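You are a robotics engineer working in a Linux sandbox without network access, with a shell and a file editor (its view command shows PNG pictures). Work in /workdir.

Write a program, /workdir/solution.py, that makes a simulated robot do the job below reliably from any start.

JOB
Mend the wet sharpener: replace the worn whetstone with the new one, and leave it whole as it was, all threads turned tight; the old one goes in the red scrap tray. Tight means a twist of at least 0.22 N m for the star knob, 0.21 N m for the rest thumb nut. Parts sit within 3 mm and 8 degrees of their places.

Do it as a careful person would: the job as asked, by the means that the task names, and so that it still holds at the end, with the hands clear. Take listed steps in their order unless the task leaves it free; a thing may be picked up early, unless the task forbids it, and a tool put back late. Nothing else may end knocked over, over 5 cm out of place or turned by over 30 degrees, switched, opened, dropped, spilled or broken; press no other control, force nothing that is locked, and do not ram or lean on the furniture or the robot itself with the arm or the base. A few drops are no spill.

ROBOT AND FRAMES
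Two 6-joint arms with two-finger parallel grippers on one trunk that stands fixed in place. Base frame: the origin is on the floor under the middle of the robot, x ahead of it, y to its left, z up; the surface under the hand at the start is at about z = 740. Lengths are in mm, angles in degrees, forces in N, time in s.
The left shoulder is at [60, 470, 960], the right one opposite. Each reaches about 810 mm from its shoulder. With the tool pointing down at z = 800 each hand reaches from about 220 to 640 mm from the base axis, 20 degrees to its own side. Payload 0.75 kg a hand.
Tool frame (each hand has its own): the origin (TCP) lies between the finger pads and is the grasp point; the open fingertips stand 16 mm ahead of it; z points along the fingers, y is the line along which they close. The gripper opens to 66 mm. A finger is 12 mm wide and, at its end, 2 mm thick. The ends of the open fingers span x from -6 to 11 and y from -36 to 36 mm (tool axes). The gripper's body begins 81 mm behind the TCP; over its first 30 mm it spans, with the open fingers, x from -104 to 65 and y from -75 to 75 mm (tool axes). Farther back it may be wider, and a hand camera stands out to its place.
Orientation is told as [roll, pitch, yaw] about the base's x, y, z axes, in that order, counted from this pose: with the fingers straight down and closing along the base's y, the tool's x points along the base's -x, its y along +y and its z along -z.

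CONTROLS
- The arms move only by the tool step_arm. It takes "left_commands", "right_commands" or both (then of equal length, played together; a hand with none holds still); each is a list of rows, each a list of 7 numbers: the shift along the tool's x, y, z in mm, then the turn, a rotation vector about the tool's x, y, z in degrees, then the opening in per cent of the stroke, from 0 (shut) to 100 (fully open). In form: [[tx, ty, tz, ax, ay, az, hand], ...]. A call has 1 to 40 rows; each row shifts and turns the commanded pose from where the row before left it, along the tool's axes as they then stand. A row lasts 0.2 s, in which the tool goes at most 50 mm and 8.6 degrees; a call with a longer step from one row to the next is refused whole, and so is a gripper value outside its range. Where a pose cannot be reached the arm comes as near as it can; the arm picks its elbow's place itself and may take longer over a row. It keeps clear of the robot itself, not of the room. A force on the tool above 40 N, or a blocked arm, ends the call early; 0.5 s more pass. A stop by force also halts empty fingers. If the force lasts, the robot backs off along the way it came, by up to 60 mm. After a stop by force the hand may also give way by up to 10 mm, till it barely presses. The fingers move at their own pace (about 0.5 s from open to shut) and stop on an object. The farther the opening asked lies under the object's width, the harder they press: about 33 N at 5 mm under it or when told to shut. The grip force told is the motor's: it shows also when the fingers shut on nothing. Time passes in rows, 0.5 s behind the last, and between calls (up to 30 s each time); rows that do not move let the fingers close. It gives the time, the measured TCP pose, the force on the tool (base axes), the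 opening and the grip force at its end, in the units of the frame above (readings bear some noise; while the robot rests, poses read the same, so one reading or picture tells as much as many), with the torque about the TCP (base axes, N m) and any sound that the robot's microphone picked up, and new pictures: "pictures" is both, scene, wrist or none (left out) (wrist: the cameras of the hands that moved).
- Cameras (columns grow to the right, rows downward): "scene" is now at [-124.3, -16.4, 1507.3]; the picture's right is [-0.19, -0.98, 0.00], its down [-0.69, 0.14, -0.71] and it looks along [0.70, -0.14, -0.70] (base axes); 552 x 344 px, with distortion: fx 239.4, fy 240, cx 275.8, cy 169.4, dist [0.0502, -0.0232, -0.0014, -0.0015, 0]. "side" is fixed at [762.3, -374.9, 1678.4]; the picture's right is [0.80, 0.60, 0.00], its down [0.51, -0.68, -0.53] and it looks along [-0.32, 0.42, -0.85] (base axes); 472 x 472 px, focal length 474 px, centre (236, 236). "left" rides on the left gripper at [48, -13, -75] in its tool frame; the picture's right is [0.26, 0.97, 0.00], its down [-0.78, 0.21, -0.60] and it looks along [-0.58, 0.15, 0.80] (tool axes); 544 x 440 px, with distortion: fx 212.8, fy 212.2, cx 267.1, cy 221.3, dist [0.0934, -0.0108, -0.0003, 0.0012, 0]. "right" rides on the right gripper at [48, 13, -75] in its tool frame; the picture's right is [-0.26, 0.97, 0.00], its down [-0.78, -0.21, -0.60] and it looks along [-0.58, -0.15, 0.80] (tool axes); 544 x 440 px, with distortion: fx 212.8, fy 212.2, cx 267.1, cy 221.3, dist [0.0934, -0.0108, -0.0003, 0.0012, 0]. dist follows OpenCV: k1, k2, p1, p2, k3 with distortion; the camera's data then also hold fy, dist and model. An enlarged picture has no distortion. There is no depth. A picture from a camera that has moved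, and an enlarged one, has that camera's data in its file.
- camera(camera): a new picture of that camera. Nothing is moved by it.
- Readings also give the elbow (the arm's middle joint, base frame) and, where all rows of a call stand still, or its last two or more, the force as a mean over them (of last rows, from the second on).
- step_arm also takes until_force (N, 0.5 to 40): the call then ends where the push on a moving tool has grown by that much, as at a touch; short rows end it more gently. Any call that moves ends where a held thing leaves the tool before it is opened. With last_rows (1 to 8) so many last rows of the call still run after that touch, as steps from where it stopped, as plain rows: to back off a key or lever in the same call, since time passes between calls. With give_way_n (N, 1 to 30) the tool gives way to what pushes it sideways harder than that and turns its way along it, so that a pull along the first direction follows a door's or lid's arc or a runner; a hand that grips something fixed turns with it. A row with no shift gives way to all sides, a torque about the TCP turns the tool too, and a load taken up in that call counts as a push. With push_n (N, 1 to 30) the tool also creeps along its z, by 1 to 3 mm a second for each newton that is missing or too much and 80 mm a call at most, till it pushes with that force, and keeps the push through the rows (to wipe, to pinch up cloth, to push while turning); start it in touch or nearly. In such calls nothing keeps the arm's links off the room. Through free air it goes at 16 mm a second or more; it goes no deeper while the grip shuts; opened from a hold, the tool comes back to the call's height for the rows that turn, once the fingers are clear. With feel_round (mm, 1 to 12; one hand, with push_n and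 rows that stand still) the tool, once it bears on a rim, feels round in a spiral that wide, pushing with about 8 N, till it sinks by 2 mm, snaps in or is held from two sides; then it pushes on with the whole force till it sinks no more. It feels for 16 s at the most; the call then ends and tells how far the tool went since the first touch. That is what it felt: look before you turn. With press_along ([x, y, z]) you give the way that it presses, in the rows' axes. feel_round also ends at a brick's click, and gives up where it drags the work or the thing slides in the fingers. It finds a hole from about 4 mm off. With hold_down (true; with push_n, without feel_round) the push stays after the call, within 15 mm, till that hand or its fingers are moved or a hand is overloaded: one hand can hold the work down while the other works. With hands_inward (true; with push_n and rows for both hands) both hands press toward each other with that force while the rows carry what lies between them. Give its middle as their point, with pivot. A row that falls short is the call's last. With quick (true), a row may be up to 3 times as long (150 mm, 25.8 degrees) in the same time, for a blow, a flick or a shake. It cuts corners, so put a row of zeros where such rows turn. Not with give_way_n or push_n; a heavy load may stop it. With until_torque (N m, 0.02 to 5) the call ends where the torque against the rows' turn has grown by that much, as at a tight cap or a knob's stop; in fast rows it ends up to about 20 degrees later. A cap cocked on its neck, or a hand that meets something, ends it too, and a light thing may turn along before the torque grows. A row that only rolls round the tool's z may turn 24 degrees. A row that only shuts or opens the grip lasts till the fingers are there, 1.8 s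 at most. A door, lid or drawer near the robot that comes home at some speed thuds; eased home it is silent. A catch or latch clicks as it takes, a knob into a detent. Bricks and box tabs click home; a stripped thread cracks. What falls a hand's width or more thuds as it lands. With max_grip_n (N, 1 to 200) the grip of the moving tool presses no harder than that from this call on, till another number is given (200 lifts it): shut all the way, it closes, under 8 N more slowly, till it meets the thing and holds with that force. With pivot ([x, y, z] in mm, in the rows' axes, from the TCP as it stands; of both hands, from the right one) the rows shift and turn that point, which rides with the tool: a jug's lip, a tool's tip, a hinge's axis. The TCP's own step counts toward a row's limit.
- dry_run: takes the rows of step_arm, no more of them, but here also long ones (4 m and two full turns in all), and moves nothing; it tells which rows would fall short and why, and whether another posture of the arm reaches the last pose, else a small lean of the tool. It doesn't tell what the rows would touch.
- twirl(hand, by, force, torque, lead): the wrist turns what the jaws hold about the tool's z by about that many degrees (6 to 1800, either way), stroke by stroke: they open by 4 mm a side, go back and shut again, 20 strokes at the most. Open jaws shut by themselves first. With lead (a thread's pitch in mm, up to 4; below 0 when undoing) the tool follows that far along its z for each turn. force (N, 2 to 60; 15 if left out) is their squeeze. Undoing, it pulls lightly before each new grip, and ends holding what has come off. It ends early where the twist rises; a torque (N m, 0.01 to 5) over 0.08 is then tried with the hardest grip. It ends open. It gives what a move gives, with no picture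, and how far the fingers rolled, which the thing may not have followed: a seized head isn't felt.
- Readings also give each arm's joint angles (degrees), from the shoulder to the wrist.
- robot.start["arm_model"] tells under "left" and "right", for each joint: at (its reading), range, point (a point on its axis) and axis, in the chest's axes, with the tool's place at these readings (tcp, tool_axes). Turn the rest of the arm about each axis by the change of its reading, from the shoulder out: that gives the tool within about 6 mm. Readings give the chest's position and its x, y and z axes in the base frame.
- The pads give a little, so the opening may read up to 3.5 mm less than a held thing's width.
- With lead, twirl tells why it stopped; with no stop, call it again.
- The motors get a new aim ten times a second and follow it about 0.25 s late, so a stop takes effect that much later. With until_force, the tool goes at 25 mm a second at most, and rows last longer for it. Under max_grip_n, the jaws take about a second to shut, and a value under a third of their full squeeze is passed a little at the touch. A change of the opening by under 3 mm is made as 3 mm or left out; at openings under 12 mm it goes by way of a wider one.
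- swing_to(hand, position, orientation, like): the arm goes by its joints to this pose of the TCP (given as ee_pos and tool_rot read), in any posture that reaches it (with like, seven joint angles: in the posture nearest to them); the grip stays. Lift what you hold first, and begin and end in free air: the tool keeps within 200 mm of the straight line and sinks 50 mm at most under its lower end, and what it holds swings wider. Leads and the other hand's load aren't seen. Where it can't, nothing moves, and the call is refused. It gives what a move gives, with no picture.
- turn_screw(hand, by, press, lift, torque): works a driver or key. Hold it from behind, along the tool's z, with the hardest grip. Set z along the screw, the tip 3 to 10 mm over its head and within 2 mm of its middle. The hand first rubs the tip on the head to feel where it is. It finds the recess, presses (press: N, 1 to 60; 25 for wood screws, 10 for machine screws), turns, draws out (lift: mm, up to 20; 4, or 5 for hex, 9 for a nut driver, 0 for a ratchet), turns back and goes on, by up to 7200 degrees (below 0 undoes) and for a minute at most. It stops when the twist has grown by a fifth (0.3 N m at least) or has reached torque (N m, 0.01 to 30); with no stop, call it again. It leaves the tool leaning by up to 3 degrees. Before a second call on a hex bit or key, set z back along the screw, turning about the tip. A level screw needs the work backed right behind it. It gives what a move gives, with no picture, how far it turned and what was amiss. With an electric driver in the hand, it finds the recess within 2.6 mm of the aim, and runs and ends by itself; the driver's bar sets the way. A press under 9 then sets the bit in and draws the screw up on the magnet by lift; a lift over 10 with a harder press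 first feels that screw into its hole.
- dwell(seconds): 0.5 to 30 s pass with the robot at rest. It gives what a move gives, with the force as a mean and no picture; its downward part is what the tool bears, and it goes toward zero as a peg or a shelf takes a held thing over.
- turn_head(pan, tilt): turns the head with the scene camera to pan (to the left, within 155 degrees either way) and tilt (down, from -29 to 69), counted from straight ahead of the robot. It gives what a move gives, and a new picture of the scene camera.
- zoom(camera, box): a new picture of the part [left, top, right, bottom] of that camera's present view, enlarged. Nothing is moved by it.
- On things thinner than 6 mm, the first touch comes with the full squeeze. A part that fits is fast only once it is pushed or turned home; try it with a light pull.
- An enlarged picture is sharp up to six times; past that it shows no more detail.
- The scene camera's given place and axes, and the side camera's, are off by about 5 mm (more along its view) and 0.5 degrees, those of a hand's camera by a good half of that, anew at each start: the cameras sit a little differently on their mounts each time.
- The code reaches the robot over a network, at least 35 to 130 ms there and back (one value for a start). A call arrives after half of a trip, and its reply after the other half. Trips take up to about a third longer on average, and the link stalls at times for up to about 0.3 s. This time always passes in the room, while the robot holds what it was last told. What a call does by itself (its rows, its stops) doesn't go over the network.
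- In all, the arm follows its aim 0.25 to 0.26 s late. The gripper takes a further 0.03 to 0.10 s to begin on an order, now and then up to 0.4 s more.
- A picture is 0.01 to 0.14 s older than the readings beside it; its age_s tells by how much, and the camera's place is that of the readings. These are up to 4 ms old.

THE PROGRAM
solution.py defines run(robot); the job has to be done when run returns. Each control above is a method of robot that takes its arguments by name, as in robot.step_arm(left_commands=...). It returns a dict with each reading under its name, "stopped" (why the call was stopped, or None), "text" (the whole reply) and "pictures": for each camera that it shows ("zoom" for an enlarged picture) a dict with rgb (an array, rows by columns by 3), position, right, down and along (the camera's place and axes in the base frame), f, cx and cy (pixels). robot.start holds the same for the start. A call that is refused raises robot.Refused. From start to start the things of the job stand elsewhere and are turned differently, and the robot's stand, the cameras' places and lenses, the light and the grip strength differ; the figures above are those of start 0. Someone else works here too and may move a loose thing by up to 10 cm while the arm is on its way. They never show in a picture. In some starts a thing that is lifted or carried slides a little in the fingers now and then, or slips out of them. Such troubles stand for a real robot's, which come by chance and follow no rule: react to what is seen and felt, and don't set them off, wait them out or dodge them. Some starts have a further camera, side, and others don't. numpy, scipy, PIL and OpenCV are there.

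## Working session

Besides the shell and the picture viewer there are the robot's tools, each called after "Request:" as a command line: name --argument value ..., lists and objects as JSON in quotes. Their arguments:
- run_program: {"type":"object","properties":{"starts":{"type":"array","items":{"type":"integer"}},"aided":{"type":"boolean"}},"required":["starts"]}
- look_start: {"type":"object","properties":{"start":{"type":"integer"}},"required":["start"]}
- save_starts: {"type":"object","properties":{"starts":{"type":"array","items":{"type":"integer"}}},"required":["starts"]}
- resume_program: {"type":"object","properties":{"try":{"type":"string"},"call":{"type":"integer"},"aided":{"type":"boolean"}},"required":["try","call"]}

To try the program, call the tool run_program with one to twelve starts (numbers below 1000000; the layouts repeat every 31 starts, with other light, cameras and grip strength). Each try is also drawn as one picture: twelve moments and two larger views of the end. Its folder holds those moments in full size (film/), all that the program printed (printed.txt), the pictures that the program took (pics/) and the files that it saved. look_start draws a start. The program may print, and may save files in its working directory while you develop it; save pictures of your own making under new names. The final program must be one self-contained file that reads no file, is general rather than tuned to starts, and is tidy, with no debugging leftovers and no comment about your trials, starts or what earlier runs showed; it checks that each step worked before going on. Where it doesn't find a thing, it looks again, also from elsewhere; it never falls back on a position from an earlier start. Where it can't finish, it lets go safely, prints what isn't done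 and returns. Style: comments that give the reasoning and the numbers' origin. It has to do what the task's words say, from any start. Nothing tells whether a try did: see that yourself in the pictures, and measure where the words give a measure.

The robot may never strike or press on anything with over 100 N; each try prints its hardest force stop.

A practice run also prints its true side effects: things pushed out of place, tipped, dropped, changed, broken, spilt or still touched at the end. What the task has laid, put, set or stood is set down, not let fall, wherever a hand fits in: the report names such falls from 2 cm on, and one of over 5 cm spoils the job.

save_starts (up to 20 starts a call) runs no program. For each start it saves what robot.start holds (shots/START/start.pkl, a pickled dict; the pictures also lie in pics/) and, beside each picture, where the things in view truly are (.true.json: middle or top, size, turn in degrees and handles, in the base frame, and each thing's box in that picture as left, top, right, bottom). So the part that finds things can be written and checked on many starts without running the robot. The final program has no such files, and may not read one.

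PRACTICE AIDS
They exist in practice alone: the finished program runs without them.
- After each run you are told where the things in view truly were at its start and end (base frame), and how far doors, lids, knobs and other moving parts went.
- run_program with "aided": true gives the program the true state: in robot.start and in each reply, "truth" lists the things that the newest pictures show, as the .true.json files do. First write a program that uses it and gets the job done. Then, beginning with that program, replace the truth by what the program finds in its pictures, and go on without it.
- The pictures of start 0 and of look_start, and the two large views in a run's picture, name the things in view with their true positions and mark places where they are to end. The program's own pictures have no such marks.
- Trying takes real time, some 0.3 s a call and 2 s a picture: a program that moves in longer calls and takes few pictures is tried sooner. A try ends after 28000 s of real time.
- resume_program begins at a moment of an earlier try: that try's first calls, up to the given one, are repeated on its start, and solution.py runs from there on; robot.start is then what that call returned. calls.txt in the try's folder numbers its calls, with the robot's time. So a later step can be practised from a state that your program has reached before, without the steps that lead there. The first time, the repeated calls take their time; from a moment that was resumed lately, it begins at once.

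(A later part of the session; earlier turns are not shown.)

```bash
cd /workdir; ls; wc -l src/*.py; cat build.sh; cat src/1_geometry.py src/2_*.py
```

```text
build.sh
dbg.txt
dev
mk.sh
mont.py
pics
runs
sheet.py
shots
solution.py
src
src_031
start0
summ.py
t
v
  140 src/1_geometry.py
  242 src/2_shapes.py
  219 src/3_vision.py
  210 src/4_model.py
  186 src/5_arm.py
  251 src/6_hand.py
  195 src/7_bench.py
  443 src/8_job.py
 1886 total
#!/bin/bash
# ./build.sh [dev files] : final program, plus optional debug hooks
cat src/[1-8]_*.py "$@" > solution.py
"""Replace the worn whetstone of the wet sharpener with the new one.

The sharpener comes apart from the top: drip feeder, two thumb nuts, tool rest, star knob and
flange are laid on its board, the worn stone goes into the tray, and the new stone and the other
parts go back in reverse order, as the leaflet shows.

The fits leave one or two millimetres, and the arms' readings are off by far more than that. So
all places come from the cameras: outline models of the sharpener and its parts are matched to the
edges in the pictures. The match of the sharpener calibrates the hand that took the picture; the
match of a part tells where it lies, or how it sits between the fingers.

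Lengths are in mm, angles in degrees, forces in N and torques in N m. A pose is a 4 x 4 matrix,
and is given in the sharpener's frame unless said otherwise: the origin lies on the board's top
under the spindle, x points to the drip feeder, y to the left and z up.
"""
from collections import namedtuple
from functools import lru_cache
from itertools import islice, product

import cv2
import numpy as np
from scipy.linalg import block_diag
from scipy.spatial import ConvexHull


class Trouble(Exception):
    """A step went wrong in a way that a fresh attempt may put right."""


class GiveUp(Exception):
    """The job cannot be carried on."""


# ------------------------------------------------------------------------------------- geometry

EX, EY, EZ = np.eye(3)
ORIGIN = np.zeros(3)
DOWN = np.diag([-1.0, 1.0, -1.0])       # the tool's axes at roll, pitch and yaw zero


def length(v):
    return np.linalg.norm(v, axis=-1)


def unit(v):
    v = np.asarray(v, float)
    return v / np.maximum(length(v), 1e-9)[..., None]


def turn(vector):
    """The rotation matrix of a rotation vector."""
    return cv2.Rodrigues(np.radians(np.asarray(vector, float)))[0]


def turn_vector(R):
    """The rotation vector of a rotation matrix."""
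    skew = np.array([R[2, 1] - R[1, 2], R[0, 2] - R[2, 0], R[1, 0] - R[0, 1]]) / 2
    return unit(skew) * np.degrees(np.arctan2(length(skew), (np.trace(R) - 1) / 2))


def frame(R=np.eye(3), place=ORIGIN):
    T = np.eye(4)
    T[:3, :3], T[:3, 3] = R, place
    return T


def at(x=0, y=0, z=0, yaw=0):
    """The pose of an upright thing."""
    return frame(turn(yaw * EZ), (x, y, z))


def down(place, yaw=0, pitch=0):
    """The pose of a tool that points down; pitch leans the hand to its camera's side."""
    return frame(turn(yaw * EZ) @ turn(-pitch * EY) @ DOWN, place)


def up(T, by):
    return at(z=by) @ T


def inverse(T):
    return frame(T[:3, :3].T, -T[:3, :3].T @ T[:3, 3])


def apply(T, points):
    return np.asarray(points, float) @ T[:3, :3].T + T[:3, 3]


def shifted(T, change, pivot):
    """T, shifted by change[:3] and turned about the pivot by change[3:]."""
    R = turn(change[3:])
    return frame(R, pivot + change[:3] - R @ pivot) @ T


def offset(T, reference, point=ORIGIN):
    """The shift (of a point that rides with the pose) and the turn from the reference to T."""
    return np.r_[apply(T, point) - apply(reference, point),
                 turn_vector(T[:3, :3] @ reference[:3, :3].T)]


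def heading(v):
    return np.degrees(np.arctan2(v[1], v[0]))


def upright(T):
    return at(*T[:3, 3], heading(T[:, 0]))


def tilt(T):
    return np.degrees(np.arccos(min(1.0, abs(T[2, 2]))))


def toppled(T):
    return T[2, 2] < 0.75       # by more than about 40 degrees


def spaced(low, high, step):
    """Even steps, none longer than step, from low to high."""
    return np.linspace(low, high, int(np.ceil(abs(high - low) / step)) + 1)


def eased(count):
    """Shares of a way, slow at both ends, with no step longer than one in count."""
    return (1 - np.cos(np.linspace(0, np.pi, int(count * np.pi / 2) + 2)[1:])) / 2


def lattice(*axes):
    return np.stack(np.meshgrid(*axes, indexing="ij"), -1).reshape(-1, len(axes))


def variances(*spreads):
    return np.diag(np.square(np.hstack(spreads).astype(float)))


def kalman(state, covariance, slope, residual, noise):
    """A state and its covariance after a measurement that differs by residual."""
    gain = covariance @ slope.T @ np.linalg.inv(slope @ covariance @ slope.T + noise)
    return state + gain @ residual, covariance - gain @ slope @ covariance


# --------------------------------------------------------------------------------------- shapes
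# A shape tells which of its edges face an eye, which lines of sight it blocks and which ground it
# covers. Edges are rows of 12 numbers: a point, the edge's direction, the outward direction and
# a tone, which is how the shape's colour differs from its background's (a direction in Lab).
# Going by colour differences rather than colours makes the match indifferent to light and cast.

ANY = (0, 0, 0)
DARK, BRIGHT = (-1, 0, 0), (1, 0, 0)
GREEN, BLUE, RED = (0, -1, 0), (0, 0, -1), (0, 0.9, 0.45)
ORANGE, BRASS = (0.1, 0.7, 0.7), (0.3, 0, 0.95)
BLACK_ON_GREEN = (-0.7, 0.7, 0)


def edge_rows(points, along, outward, tone, keep=slice(None)):
    columns = [np.broadcast_to(c, points.shape) for c in (points, along, outward, tone)]
    return np.hstack(columns)[keep]


def straight_edge(a, b, outward, tone, step):
    count = max(4, int(length(b - a) / step))
    shares = (np.arange(count) + 0.5) / count
    return edge_rows(a + shares[:, None] * (b - a), unit(b - a), outward, tone)


def compass(radius, step):
    """Angles round a circle, about step apart on it, and the outward direction at each."""
    count = max(15, int(2 * np.pi * radius / step))
    angles = (np.arange(count) + 0.5) * 2 * np.pi / count
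    return angles, np.stack([np.cos(angles), np.sin(angles), np.zeros(count)], 1)


def slab_span(eye, sights, low, high):
    """The shares of the lines of sight at which they enter and leave the range low to high."""
    sights = np.where(np.abs(sights) < 1e-9, 1e-9, sights)
    a, b = (low - eye) / sights, (high - eye) / sights
    return np.minimum(a, b), np.maximum(a, b)


def tube_span(eye, sights, radius):
    """As slab_span, for an endless tube round the z axis."""
    square = length(sights[:, :2]) ** 2 + 1e-12
    middle = -(sights[:, :2] @ eye[:2]) / square
    room = middle ** 2 - (eye[:2] @ eye[:2] - radius ** 2) / square
    half = np.sqrt(np.maximum(room, 0))
    return np.where(room > 0, middle - half, 9.0), np.where(room > 0, middle + half, -9.0)


class Round:
    """A cylinder or ring round z. show names the edges that are sharp enough to match: the rims
    top, base, bore and floor (the bore's lower end), and far, foot and side, which are the top,
    the base and the wall only where they are on the outline."""

    def __init__(self, radius, z, place=(0, 0), bore=0, tone=ANY, show=""):
        self.radius, self.bore, self.tone, self.show = radius, bore, tone, show.split()
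        self.bottom, self.top = z
        self.axis = np.array([*place, 0.0])
        self.middle = self.axis + self.top * EZ

    def edges(self, eye, step):
        eye = eye - self.axis
        for name in self.show:
            if name == "side":
                yield from self.sides(eye, step)
                continue
            radius, sign = (self.bore, -1) if name in ("bore", "floor") else (self.radius, 1)
            _, out = compass(radius, step)
            yield self.rim(eye, name, radius * out, sign * out)

    def rim(self, eye, name, ring, normals):
        """A rim is on the outline where either its wall or its face is turned to the eye."""
        z, face = (self.bottom, -EZ) if name in ("base", "foot", "floor") else (self.top, EZ)
        points = ring + z * EZ
        outlined = ((normals * (eye - points)).sum(1) > 0) != ((eye - points) @ face > 0)
        return edge_rows(self.axis + points, np.cross(EZ, normals), normals + face,
                         np.outer(outlined, self.tone), outlined | (name not in ("far", "foot")))

    def sides(self, eye, step):
        distance = length(eye[:2])
        if distance > 1.3 * self.radius:
            for sign in (-1, 1):
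                angle = np.arctan2(eye[1], eye[0]) + sign * np.arccos(self.radius / distance)
                out = np.array([np.cos(angle), np.sin(angle), 0])
                foot = self.axis + self.radius * out
                yield straight_edge(foot + (self.bottom + 0.5) * EZ, foot + (self.top - 0.5) * EZ,
                                    out, self.tone, step)

    def hides(self, eye, sights, grow):
        eye = eye - self.axis
        a, b = slab_span(eye[2], sights[:, 2], self.bottom - grow, self.top + grow)
        c, d = tube_span(eye, sights, self.radius + grow)
        enter, leave = np.maximum(np.maximum(a, c), 0), np.minimum(np.minimum(b, d), 1)
        if not self.bore:
            return enter < leave
        c, d = tube_span(eye, sights, self.bore - grow)
        return (enter < leave) & ((enter < c) | (d < leave))

    def covers(self, points):
        distance = np.hypot(points[:, 0] - self.axis[0], points[:, 1] - self.axis[1])
        return (distance <= self.radius) & (distance >= self.bore)


class Star(Round):
    """A prism whose radius swells five times round by the height of its lobes."""

    def __init__(self, radius, lobe, z, tone):
        super().__init__(radius, z, tone=tone)
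        self.lobe = lobe

    def edges(self, eye, step):
        angles, out = compass(self.radius, step)
        radius = (self.radius + self.lobe * np.cos(5 * angles))[:, None]
        swell = (-5 * self.lobe * np.sin(5 * angles))[:, None]
        for name in ("far", "foot"):
            yield self.rim(eye, name, radius * out, unit(radius * out - swell * np.cross(EZ, out)))

    def hides(self, eye, sights, grow):
        # The shape's own edges (grow < 0) can only be hidden by its core.
        core = Round(self.radius + np.sign(grow) * self.lobe, (self.bottom, self.top))
        return core.hides(eye, sights, grow)


class Spot:
    """A flat round patch that differs in tone from what surrounds it."""

    def __init__(self, radius, z, tone, place=(0, 0)):
        self.radius, self.tone, self.middle = radius, tone, np.array([*place, z])
        self.bottom = self.top = z

    def edges(self, eye, step):
        _, out = compass(self.radius, step)
        yield edge_rows(self.middle + self.radius * out, np.cross(EZ, out), out, self.tone)

    def hides(self, eye, sights, grow):
        return np.zeros(len(sights), bool)

    def covers(self, points):
        return np.zeros(len(points), bool)


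class Block:
    """A box with edges rounded by soft; with a wall, it is open at the top. show names the edges to
    match: top, side and foot on the outline, and with crease also between two faces in view."""

    def __init__(self, x, y, z, soft=0, wall=np.inf, tone=ANY, show=""):
        self.low, self.high = np.array([x, y, z], float).T
        self.soft, self.wall, self.tone, self.show = soft, wall, tone, show.split()
        self.middle, (self.bottom, self.top) = (self.low + self.high) / 2, z

    def edges(self, eye, step):
        half = (self.high - self.low) / 2 - self.soft
        for axis in range(3):
            along, across, over = np.roll(np.eye(3), -axis, 0)
            for u, v in ((a * across, b * over) for a in (-1, 1) for b in (-1, 1)):
                if ("foot", "side", "top")[int((u + v)[2]) + 1] in self.show:
                    middle, run = self.middle + (u + v) * half, along * half
                    for normal, outward, tone in self.rims(eye - middle, u, v):
                        rim = middle + self.soft * normal
                        yield straight_edge(rim - run, rim + run, outward, tone, step)

    def rims(self, eye, u, v):
        """How the rounded edge between the faces that look along u and v shows to the eye."""
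        a, b = eye @ u, eye @ v
        if min(a, b) > self.soft:
            if "crease" in self.show:
                yield unit(u + v), u, ANY
            return
        graze = np.arccos(min(1.0, self.soft / max(np.hypot(a, b), 1e-9)))
        for angle in (np.arctan2(b, a) - graze, np.arctan2(b, a) + graze):
            if np.cos(angle) > 0 and np.sin(angle) > 0:
                normal = np.cos(angle) * u + np.sin(angle) * v
                yield normal, normal, self.tone

    def hides(self, eye, sights, grow):
        inset = 0.42 * self.soft - grow         # 1 - 1 / sqrt(3): inside the rounded corners
        enter, leave = slab_span(eye, sights, self.low + inset, self.high - inset)
        enter, leave = np.maximum(enter.max(1), 0), leave.min(1)
        # An open box hides only what lies beyond it.
        return (enter < np.minimum(leave, 1)) & (np.isinf(self.wall) | (leave < 1))

    def covers(self, points):
        depth = np.minimum(points[:, :2] - self.low[:2], self.high[:2] - points[:, :2]).min(1)
        return (depth >= 0) & (depth <= self.wall)


class Hull:
    """A dark convex body, with some lines on it to match."""

    def __init__(self, corners, lines=()):
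        self.middle, self.lines = np.mean(corners, 0), lines
        self.planes = ConvexHull(corners).equations

    def edges(self, eye, step):
        for a, b in self.lines:
            normal = unit(np.cross(b - a, eye - a))
            yield straight_edge(a, b, normal * np.sign(normal @ (a - self.middle)), DARK, step)

    def hides(self, eye, sights, grow):
        height = self.planes[:, :3] @ eye + self.planes[:, 3] - grow
        slope = sights @ self.planes[:, :3].T
        crossing = -height / np.where(np.abs(slope) < 1e-9, 1e-9, slope)
        return np.where(slope < 0, crossing, 0).max(1) < np.where(slope >= 0, crossing, 1).min(1)


class Body:
    """Shapes that move as one."""

    def __init__(self, shapes, pose=np.eye(4)):
        self.shapes, self.pose = shapes, pose

    def moved(self, move):
        return Body(self.shapes, move @ self.pose)


class Relief:
    """A map of how high things stand on and round the board. The hands always come straight
    from above, so a hand that clears this map also has a free way there and back."""

    CELL = 2.0
    X, Y = spaced(-300, 400, CELL), spaced(-640, 640, CELL)

    def __init__(self, bodies, margin):
        """Everything counts as wider by the margin."""
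        maps = [self.chart(tuple(b.shapes), *b.pose[:3, 3], heading(b.pose[:, 0])) for b in bodies]
        size = 2 * int(round(margin / self.CELL)) + 1
        disc = cv2.getStructuringElement(cv2.MORPH_ELLIPSE, (size, size))
        self.heights = cv2.dilate(np.max(maps, 0), disc)

    @staticmethod
    @lru_cache(32)
    def chart(shapes, x, y, z, yaw):
        local = apply(inverse(at(x, y, 0, yaw)), lattice(Relief.X, Relief.Y, [0]))
        tops = [np.where(shape.covers(local), shape.top + z, TABLE) for shape in shapes]
        return np.float32(np.max(tops, 0)).reshape(len(Relief.X), len(Relief.Y))

    def under(self, points):
        cells = np.rint((points[:, :2] - (self.X[0], self.Y[0])) / self.CELL).astype(int)
        return self.heights[tuple(np.clip(cells, 0, np.subtract(self.heights.shape, 1)).T)]

    def clearance(self, points):
        return (points[:, 2] - self.under(points)).min()
```

```bash
cd /workdir; cat src/3_*.py src/4_*.py
```

```text
# --------------------------------------------------------------------------------------- vision

# move: the rigid correction of the bodies; share, count: the edge points that found an edge in
# the picture; covariance: of the correction.
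Match = namedtuple("Match", "move share count covariance")
SWELL = 0.5


class View:
    """A picture with its camera. told is the camera's pose in the base frame as the robot gives
    it; pose is the best knowledge of it."""

    def __init__(self, picture):
        # The power lifts the shadows, in which the hand's own work mostly lies.
        rgb = (np.ascontiguousarray(picture["rgb"], np.float32) / 255) ** 0.7
        self.lab = cv2.cvtColor(cv2.GaussianBlur(rgb, (0, 0), 0.7), cv2.COLOR_RGB2Lab)
        self.size = np.array(rgb.shape[1::-1])
        self.focal = np.array([picture["f"], picture.get("fy", picture["f"])])
        self.centre = np.array([picture["cx"], picture["cy"]]) - 0.5    # counts from pixel middles
        self.distortion = picture.get("dist", np.zeros(5))
        u, _, v = np.linalg.svd(np.transpose([picture[k] for k in ("right", "down", "along")]))
        self.pose = self.told = frame(u @ v, picture["position"])

    @property
    def eye(self):
        return self.pose[:3, 3]

    def pixel_size(self, point):
        return length(point - self.eye) / self.focal[0]

    def project(self, points):
        local = (points - self.eye) @ self.pose[:3, :3]
        depth = np.maximum(local[..., 2], 1e-3)
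        x, y = local[..., 0] / depth, local[..., 1] / depth
        square = np.minimum(x * x + y * y, 4.0)     # the lens polynomial folds back farther out
        k1, k2, p1, p2, k3 = self.distortion
        radial = 1 + square * (k1 + square * (k2 + square * k3))
        u = x * radial + 2 * p1 * x * y + p2 * (square + 2 * x * x)
        v = y * radial + 2 * p2 * x * y + p1 * (square + 2 * y * y)
        return np.stack([u, v], -1) * self.focal + self.centre

    def shows(self, points):
        pixels = self.project(points)
        ahead = unit(points - self.eye) @ self.pose[:3, 2] > 0.45
        return ahead & ((pixels > 3) & (pixels < self.size - 4)).all(-1)

    def gradients(self, blur):
        """The colour step across and down the picture, scaled to the height of a sharp edge."""
        lab = cv2.GaussianBlur(self.lab, (0, 0), blur)
        return [cv2.Sobel(lab, -1, *order) / 8 * 2.5 * blur for order in ((1, 0), (0, 1))]


def hidden(eye, points, bodies, grow, short):
    """Which points lie behind the bodies, were these larger by grow. The last stretch (short) of
    each line of sight is left out, so that a thing doesn't hide what it merely touches."""
    sights = points - eye - short * unit(points - eye)
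    result = np.zeros(len(points), bool)
    for body in bodies:
        local_eye, local_sights = apply(inverse(body.pose), eye), sights @ body.pose[:3, :3]
        for shape in body.shapes:
            result |= shape.hides(local_eye, local_sights, grow)
    return result


class Outline:
    """Points on the edges that the bodies show to a camera, some pixels (spacing) apart, each
    with its tone and with the outward normal of its edge in the picture. With others given, it
    holds only the points that are in the picture and not behind those."""

    def __init__(self, view, bodies, others=None, spacing=4.0):
        rows = [np.zeros((0, 12))]
        for body in bodies:
            eye, R = apply(inverse(body.pose), view.eye), body.pose[:3, :3]
            for shape in body.shapes:
                step = spacing * view.pixel_size(apply(body.pose, shape.middle))
                rows += [np.hstack([apply(body.pose, e[:, :3]), e[:, 3:6] @ R.T, e[:, 6:9] @ R.T,
                                    e[:, 9:]]) for e in shape.edges(eye, step)]
        rows = np.vstack(rows)
        if others is not None:
            rows = rows[view.shows(rows[:, :3])]
            rows = rows[~hidden(view.eye, rows[:, :3], others, 0.7, 5)]
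        rows = rows[~hidden(view.eye, rows[:, :3], bodies, -0.25, 0.3)]
        self.points, along, outward, self.tones = np.split(rows, 4, axis=1)
        self.pixels = view.project(self.points)
        self.tangents = unit(view.project(self.points + 0.1 * along) - self.pixels)
        normals = self.tangents[:, ::-1] * (1, -1)
        outward = view.project(self.points + 0.1 * outward) - self.pixels
        self.normals = normals * np.where((outward * normals).sum(1) < 0, -1, 1)[:, None]

    def contrast(self, steps):
        """How well the colour steps from outside to inside agree with the points' tones."""
        toned = np.maximum((steps * self.tones).sum(-1), 0)
        return np.where(self.tones.any(1), toned, length(steps))

    def nearby_edges(self, view, reach):
        """The four strongest edges within reach (pixels) of each point: their distance along the
        normal, and a weight that is a half for a step of 6 in Lab. Steps under 2.5 are grain."""
        distances = np.arange(-reach - 2, reach + 2.1, 0.5)
        line = self.pixels + distances[:, None, None] * self.normals
        colours = np.mean([sample(view.lab, line + aside * self.tangents)
                           for aside in (-1.2, 0, 1.2)], 0)
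        profile = self.contrast(colours[:-4] - colours[4:]).T
        before, middle, after = profile[:, :-2], profile[:, 1:-1], profile[:, 2:]
        height = np.where((middle > before) & (middle >= after) & (middle > 2.5), middle, 0)
        bend = np.minimum(before - 2 * middle + after, -1e-6)
        peak = np.where(height > 0, distances[3:-3] + 0.25 * (before - after) / bend, 0)
        best = np.argsort(-height, 1)[:, :4]
        peak, height = np.take_along_axis(peak, best, 1), np.take_along_axis(height, best, 1)
        return peak, height / (height + 6)

    def sway(self, view, pivot):
        """How far each point moves along its normal per mm of shift and per degree of turn."""
        shifts = np.transpose([((view.project(self.points + 0.01 * axis) - self.pixels)
                                * self.normals).sum(1) / 0.01 for axis in np.eye(3)])
        return np.hstack([shifts, np.radians(np.cross(self.points - pivot, shifts))])

    def scores(self, view, gradients, placings):
        """For each placing of all the points: how well the picture's edges run through them."""
        right, below = (sample(g, view.project(placings), cv2.BORDER_CONSTANT) for g in gradients)
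        across = -right * self.normals[:, :1] - below * self.normals[:, 1:]
        along = length(right * self.tangents[:, :1] + below * self.tangents[:, 1:])
        # An edge of any tone is met by chance more often, so it counts half.
        strength = self.contrast(across) * np.where(self.tones.any(1), 1, 0.5)
        strength = np.maximum(strength - along, 0)
        # Edges that run alike say the same, so each direction counts as much as any other.
        weights = 1 / (np.abs(self.normals @ self.normals.T) ** 16).sum(1)
        return strength / (strength + 8) @ weights / weights.sum()


def sample(image, pixels, border=cv2.BORDER_REPLICATE):
    pixels = np.clip(pixels, -9, 9999).astype(np.float32)
    return cv2.remap(image, pixels[..., 0], pixels[..., 1], cv2.INTER_LINEAR, borderMode=border)


def match(view, bodies, others, pivot, covariance, reaches, move=np.eye(4)):
    """Move the bodies, as far as the covariance (of shift and turn about the pivot) makes likely,
    so that their outline lies on the picture's edges. Each point pulls toward the edges near it,
    ever more narrowly, so that shadows and strange edges lose their hold."""
    # Blur and glints make a thing look larger or smaller by half a pixel or so. This is a seventh
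    # unknown, so that it isn't taken for distance.
    prior = np.linalg.inv(block_diag(covariance, SWELL ** 2))
    for reach in reaches:
        outline = Outline(view, [body.moved(move) for body in bodies], others)
        if len(outline.points) < 8:
            return Match(np.eye(4), 0, 0, covariance)
        distances, weights = outline.nearby_edges(view, reach)
        sway = np.column_stack([outline.sway(view, apply(move, pivot)), np.ones(len(weights))])
        change, pull_home = np.zeros(7), -prior[:, :6] @ offset(move, np.eye(4), pivot)
        for width in np.geomspace(reach / 2, 0.7, 7):
            near = weights * np.exp(-0.5 * ((distances - (sway @ change)[:, None]) / width) ** 2)
            # 0.15 stands for "none of these edges"; neighbours err alike, so four count as one.
            near /= (near.sum(1, keepdims=True) + 0.15) * 4 * width ** 2
            information = sway.T * near.sum(1) @ sway + prior
            change = np.linalg.solve(information, sway.T @ (near * distances).sum(1) + pull_home)
        move = shifted(move, change[:6], apply(move, pivot))
    found = ((np.abs(distances - (sway @ change)[:, None]) < 1.2) & (weights > 0)).any(1)
    return Match(move, found.mean(), found.sum(), np.linalg.inv(information)[:6, :6])


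def best_moves(view, bodies, others, moves, blur):
    """Of the given rigid moves, the eight that lay the bodies' outline best on the picture, best
    first. Moves that lay it within 7 pixels of a better one lead to the same match."""
    outline = Outline(view, bodies, others, spacing=6)
    if len(moves) == 1 or not len(outline.points):
        return [np.eye(4)]
    moves, best = np.array(moves), []
    placings = outline.points @ moves[:, :3, :3].transpose(0, 2, 1) + moves[:, None, :3, 3]
    scores, pixels = outline.scores(view, view.gradients(blur), placings), view.project(placings)
    while len(best) < 8 and scores.max() >= 0:
        best.append(moves[scores.argmax()])
        scores[length(pixels - pixels[scores.argmax()]).max(1) < 7] = -1
    return best


def fit(view, body, others, moves, covariance, reaches=(6, 3)):
    """The body's pose and its match, starting from the best of the given moves. A later start
    has to end better than an earlier one by more points than chance would give it."""
    found = None
    for start in best_moves(view, [body], others, moves, 1.5):
        trial = match(view, [body], others, body.pose[:3, 3], covariance, reaches, start)
        if found is None or trial.count > found.count + 3:
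            found = trial
    return found.move @ body.pose, found


def aim_camera(view, bodies, others, span, covariance):
    """Correct the view's pose by bodies whose places are known. The camera may be turned by up
    to span degrees from where it is believed to point."""
    if span:
        sweep = spaced(-span, span, span / 7)
        turns = lattice(sweep, sweep, sweep[3:-3:2]) @ view.pose[:3, :3].T
        moves = [shifted(np.eye(4), np.r_[ORIGIN, vector], view.eye) for vector in turns]
        view.pose = inverse(best_moves(view, bodies, others, moves, 2.2)[0]) @ view.pose
    found = match(view, bodies, others, view.eye, covariance, (8, 4, 3) if span else (6, 3))
    view.pose = inverse(found.move) @ view.pose
    return found


def likely_poses(view, shapes, centre, span, turns, support):
    """The best few poses for the shapes within span (in x and y) of the centre, best first. They
    lie as in one of the turns, at the height that support gives for that turn and the places."""
    pixel, gradients, found = view.pixel_size(centre), view.gradients(1.4), []
    # The outline changes with the line of sight, so the area is split in tiles of 60 pixels.
    tiles = np.ceil(np.multiply(span, (2, 2)) / (60 * pixel))
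    half = span / tiles
    shifts = lattice(*(spaced(-h, h, 2.5 * pixel) for h in half), [0])
    for tile in lattice(*((2 * np.arange(n) + 1 - n) * h for n, h in zip(tiles, half)), [0]):
        places = centre + tile + shifts
        for turned in turns:
            places[:, 2] = support(turned, places)
            if not view.shows(places).any():
                break
            middle = np.median(places, 0)
            outline = Outline(view, [Body(shapes, at(*middle) @ turned)], spacing=5)
            scores = outline.scores(view, gradients, outline.points + (places - middle)[:, None])
            found.append((scores.max(), at(*places[scores.argmax()]) @ turned))
    return [pose for _, pose in sorted(found, key=lambda pair: -pair[0])[:6]]


# ---------------------------------------------------------------------------------------- model
# The sizes are those of the sharpener, its parts and the gripper, as measured in pictures.

TABLE = -12                             # the board is 12 thick
BOARD_HEIGHT = 740 - TABLE              # over the floor; the table's height is given as 740
DECK = 75                               # the top of the green housing
MIDDLE = np.array([30.0, 0, DECK])      # of the housing; edges to match crowd round it
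POSTS = ((-47, 95), (-47, -95))

SHARPENER = Body([
    Block((-120, 180), (-390, 390), (TABLE, 0), tone=DARK, show="top"),                 # board
    Block((-100, 150), (-120, 120), (4, DECK), soft=8, tone=GREEN, show="top side"),    # housing
    Round(80, (DECK, 91), bore=75.5, tone=BLACK_ON_GREEN, show="far side foot"),        # trough
    Block((83, 145), (-31, 31), (DECK, 114.6), show="top side crease"),         # feeder's socket
    Round(22.5, (DECK, 91.4)),                                      # boss that centres the stone
    *(Round(11, (DECK, 113), post, tone=DARK, show="side") for post in POSTS),
    *(Round(4, (113, 136), post) for post in POSTS),                            # threaded studs
    *(Spot(2.75, 137, BRIGHT, post) for post in POSTS)])
SPINDLE_TOP = 134
SPINDLE = Body([Round(5, (91, SPINDLE_TOP - 1)), Spot(3, SPINDLE_TOP, BRIGHT)])
# The leaflet leans back behind the board; these steps enclose it.
LEAFLET = Body([Block((205 + 20 * k, 400), (-260, 260), (TABLE, 50 + 48 * k)) for k in range(5)])

TIPS = 16.2                             # how far the fingertips stand ahead of the TCP
PADS = np.array([2, 0, TIPS - 5])       # the middle of the pads' last 10 mm


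def finger_pair(gap, corners):
    """Both fingers' corners in the tool's frame, from one finger's with y counted from its pad."""
    return [(np.array(corners) + (0, gap / 2, 0)) * (1, sign, 1) for sign in (-1, 1)]


def finger_ends(gap):
    """The fingers' last 47 mm, with the three edges of each that the hand's camera sees sharply."""
    corners = [(7.9, -0.2, 15.2), (-1.5, -0.2, 15.2), (-18, 4.3, -31.7), (7.9, 2.85, 15.2),
               (13.7, 14.7, -12.9), (-1.5, 2.85, 15.2), (21.3, 4.3, -31.7), (17.6, 22.6, -31.7),
               (-18, 22.6, -31.7)]
    return Body([Hull(c, (c[0:2], c[1:3], c[3:5])) for c in finger_pair(gap, corners)])


# Sections through a finger, from its tip to the gripper's body: z, and the ranges of x and y.
FINGER = ((TIPS, (-2, 8), (0, 3)), (-32, (-19, 22), (4.7, 23)), (-50, (-25, 27), (6.5, 28)),
          (-81, (-25, 27), (9.5, 32)))
FINGER_SECTIONS = np.array([lattice(np.linspace(*x, 6), y, [z]) for z, x, y in FINGER])
# The gripper's body as the robot's description gives it, then the camera's mount and the wrist.
GRIPPER = np.vstack([lattice(spaced(-104, 65, 13), spaced(-75, 75, 13), [-81]),
                     lattice((-104, 70), spaced(-75, 75, 13), (-96, -111, -130, -150)),
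                     lattice((-55, 0, 55), (-55, 0, 55), (-180, -210, -240))])


def fingers(gap):
    return Body([Hull(c) for c in finger_pair(gap, FINGER_SECTIONS.reshape(-1, 3))])


def hand_points(gap):
    """Points all over the hand, in the tool's frame."""
    edges = np.linspace(FINGER_SECTIONS[:-1], FINGER_SECTIONS[1:], 7).reshape(-1, 3)
    return np.vstack([GRIPPER, *finger_pair(gap, edges)])


def grips(tips, pitches, yaws=(0,), asides=(0,)):
    """Tool poses in a part's frame, with the fingertips that high over the part's base and the
    gap's middle that far aside from its axis. Pitch gives a hand more reach."""
    return [at(yaw=yaw) @ down((0, aside, tips + 5), 0, pitch) @ frame(place=-PADS)
            for yaw in yaws for pitch in pitches for aside in asides]


def turning_grips(tips, flipped_tips):
    """Grips for a toppled part. The gripper's body clears the board while the hand leans by up to
    50 degrees to its camera's side, or 40 to the other: one grip gives a quarter turn."""
    return (grips(tips, (-90, -50, -40, 40, 50, 90), (0, 180))
            + grips(flipped_tips, (-140, -130, 130, 140, 180), (0, 180)))


ON_ITS_SIDE, UPSIDE_DOWN = -90 * EY, 180 * EY


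class Part(Body):
    """A loose thing; its frame lies in the middle of its base.

    period: the turn after which it looks the same, 0 if it is round
    seat: its pose on the whole sharpener
    entry: how far over the seat its base is clear of the spindle, studs or socket
    width, opening: the gap of the fingers when they hold it, and when they come down round it
    stand: where it is best laid aside, on the left; mirrored for the right hand
    tight: the twist that the job asks for its thread
    falls: the turns by which it may come to lie leaning or toppled after a fall
    turning: its grips for when it has toppled
    """

    def __init__(self, name, shapes, period=0, seat=None, entry=0, grips=(), width=0, opening=0,
                 weight=0, stand=None, tight=None, falls=(), turning=()):
        super().__init__(shapes, seat)
        self.name, self.period, self.seat, self.entry = name, period, seat, entry
        self.grips, self.width, self.opening, self.weight = grips, width, opening, weight
        self.stand, self.tight, self.turning = stand, tight, turning
        self.spins = [at(yaw=yaw) for yaw in range(0, 360, period or 15)]
        self.height = max(shape.top for shape in shapes)
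        self.middle = self.height / 2 * EZ
        ground = lattice(*2 * [spaced(-111, 111, 2)], [0])
        self.points = np.vstack([ground[shape.covers(ground)] + z * EZ
                                 for shape in shapes for z in (shape.bottom, shape.top)])
        self.radius = length(self.points[:, :2]).max()
        self.lies = [self.lying(turn(fall)) for fall in (ORIGIN, *falls)]
        self.untouched, self.threaded = seat is not None, tight is not None

    def lying(self, R):
        """The pose in which the part, so turned, lies on level ground round the origin."""
        return frame(R, (*-(R @ self.middle)[:2], -(self.points @ R[2]).min()))

    def lie_at(self, pose):
        """The way of lying, and the spin about the part's axis, that come nearest to the pose."""
        return max(product(self.lies, self.spins), key=lambda pair: pose[2, :3] @ np.dot(*pair)[2, :3])

    def levelled(self, pose):
        """The pose, turned exactly into the nearest way of lying."""
        lie = np.dot(*self.lie_at(pose))
        return upright(pose @ inverse(lie)) @ lie

    def next_lie(self, lie):
        """A quarter turn nearer to upright."""
        return self.lying(turn(ON_ITS_SIDE)) if lie[2, 2] < -0.5 else np.eye(4)

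    def lowest(self, pose):
        return pose[2, 3] + (self.points @ pose[2, :3]).min()

    def guided(self, pose):
        """How far the part has to rise from that pose to be clear of its spindle or socket."""
        if self.seat is None or length((pose - self.seat)[:2, 3]) > 15:
            return 0
        return max(0, self.entry + self.seat[2, 3] - self.lowest(pose))


def make_feeder():
    shapes = [Block((-25, 25), (-25, 25), (0, 64.2), soft=4, show="top side"),
              Round(16.5, (64.2, 72.3), tone=BLUE, show="far side foot"),
              Block((-62, -22), (-2.8, 2.8), (22, 27.6), soft=2.7, tone=BLUE, show="top foot"),
              Block((-69, -60), (-3, 3), (12, 26))]
    # The fingertips stay above the spout, so the feeder can be taken by either pair of faces.
    faces = (0, 90, 180, 270)
    return Part("drip feeder", shapes, 360, at(114, 0, 103), entry=11.6, width=48.9, opening=64,
                grips=grips(39, range(-40, 41, 8), faces), weight=1.6, stand=(-92, 360),
                falls=[90 * axis for axis in (EX, -EX, EY)],
                turning=grips(39, (-90, -50, -40, 40, 50, 90), faces))


def make_nut(side, post):
    shapes = [Round(13.6, (5.3, 16), tone=BRASS, show="far side foot"),
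              Round(13, (15, 16), bore=4.2, show="bore"),       # anything may show through the bore
              Round(7, (0, 5.3), bore=4.8, show="base floor side")]
    return Part(side + " thumb nut", shapes, 0, at(*post, 121), entry=16, width=27.5, opening=44,
                grips=grips(5, spaced(-12, 12, 6)), weight=0.5, stand=(-92, 272), tight=0.21,
                falls=[ON_ITS_SIDE, UPSIDE_DOWN], turning=turning_grips(5.5, 0.5))


def make_rest():
    shapes = [Block((-12.7, 12.7), (-109.6, 109.6), (0, 8), tone=BRIGHT, show="top foot"),
              Block((-3, 3), (-60, 60), (8, 19.5), show="top crease"),
              *(Spot(4.7, 8, DARK, (0, y)) for _, y in POSTS)]
    # Held a little off its middle, the rib's near end shows in the hand's camera.
    ribs = [grip @ at(x=9) for grip in grips(9.5, (0,), (90, 270))]
    return Part("tool rest", shapes, 360, at(-47, 0, 113), entry=24, width=5.4, opening=20,
                grips=ribs, weight=1.6, stand=(-44, 275), falls=[10 * EX, -10 * EX, 22 * EX, -22 * EX])


def make_knob():
    shapes = [Star(16.3, 1.87, (9.75, 21), ANY), Round(9, (0, 9.75), show="base side")]
    # One pad lies on a lobe, the other across the hollow opposite. Toppled, it may also lie on
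    # its hub and two lobes.
    return Part("star knob", shapes, 72, at(0, 0, 119, -18), entry=15, width=32.4, opening=52,
                grips=grips(6, spaced(-12, 12, 6), (90, 270)), weight=0.3, stand=(100, 80),
                tight=0.22, falls=[ON_ITS_SIDE, UPSIDE_DOWN, -58 * EY], turning=turning_grips(6.5, 5.5))


def make_flange():
    shapes = [Round(28.8, (0, 4), tone=BRIGHT, show="far foot"),
              Round(12.7, (4, 14), bore=6.05, show="top bore")]
    return Part("stone flange", shapes, 0, at(0, 0, 105), entry=29, width=25.1, opening=42,
                grips=grips(5.5, spaced(-14, 14, 7)), weight=0.7, stand=(-94, 186), falls=[18 * EY])


def make_stone(name, shapes):
    # A stone is wider than the gripper and is taken by its wall. The hand leans so that the inner
    # finger passes beside the spindle; at more than 32 degrees the stone would droop.
    return Part(name, shapes, 0, at(0, 0, 85), entry=6.4, width=39.5, opening=47,
                grips=grips(9.5, (24, 32), asides=(-45, 45)), weight=4.5, stand=(-45, 200),
                falls=[12 * EY, 26 * EY])


def make_worn_stone():
    grooves = map(Spot, (35.4, 38.5, 42, 47.9, 53, 56.9), 6 * [20], 3 * (BRIGHT, DARK))
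    return make_stone("worn stone", [Round(64.7, (0, 20), bore=25, show="top"), *grooves])


def make_new_stone():
    stone = make_stone("new stone", [Round(64.7, (0, 20), bore=25, tone=ORANGE,
                                           show="top side foot bore floor")])
    stone.pose, stone.untouched = None, False
    return stone


BATTENS = Round(78, (0, 12))            # encloses the two on which the new stone waits
TRAY_FLOOR = 4


def make_tray():
    return Part("scrap tray", [Block((-93, 93), (-93, 93), (0, TRAY_FLOOR)),
                               Block((-93, 93), (-93, 93), (0, 22), 3.7, 6, RED, "top")], 90)
```

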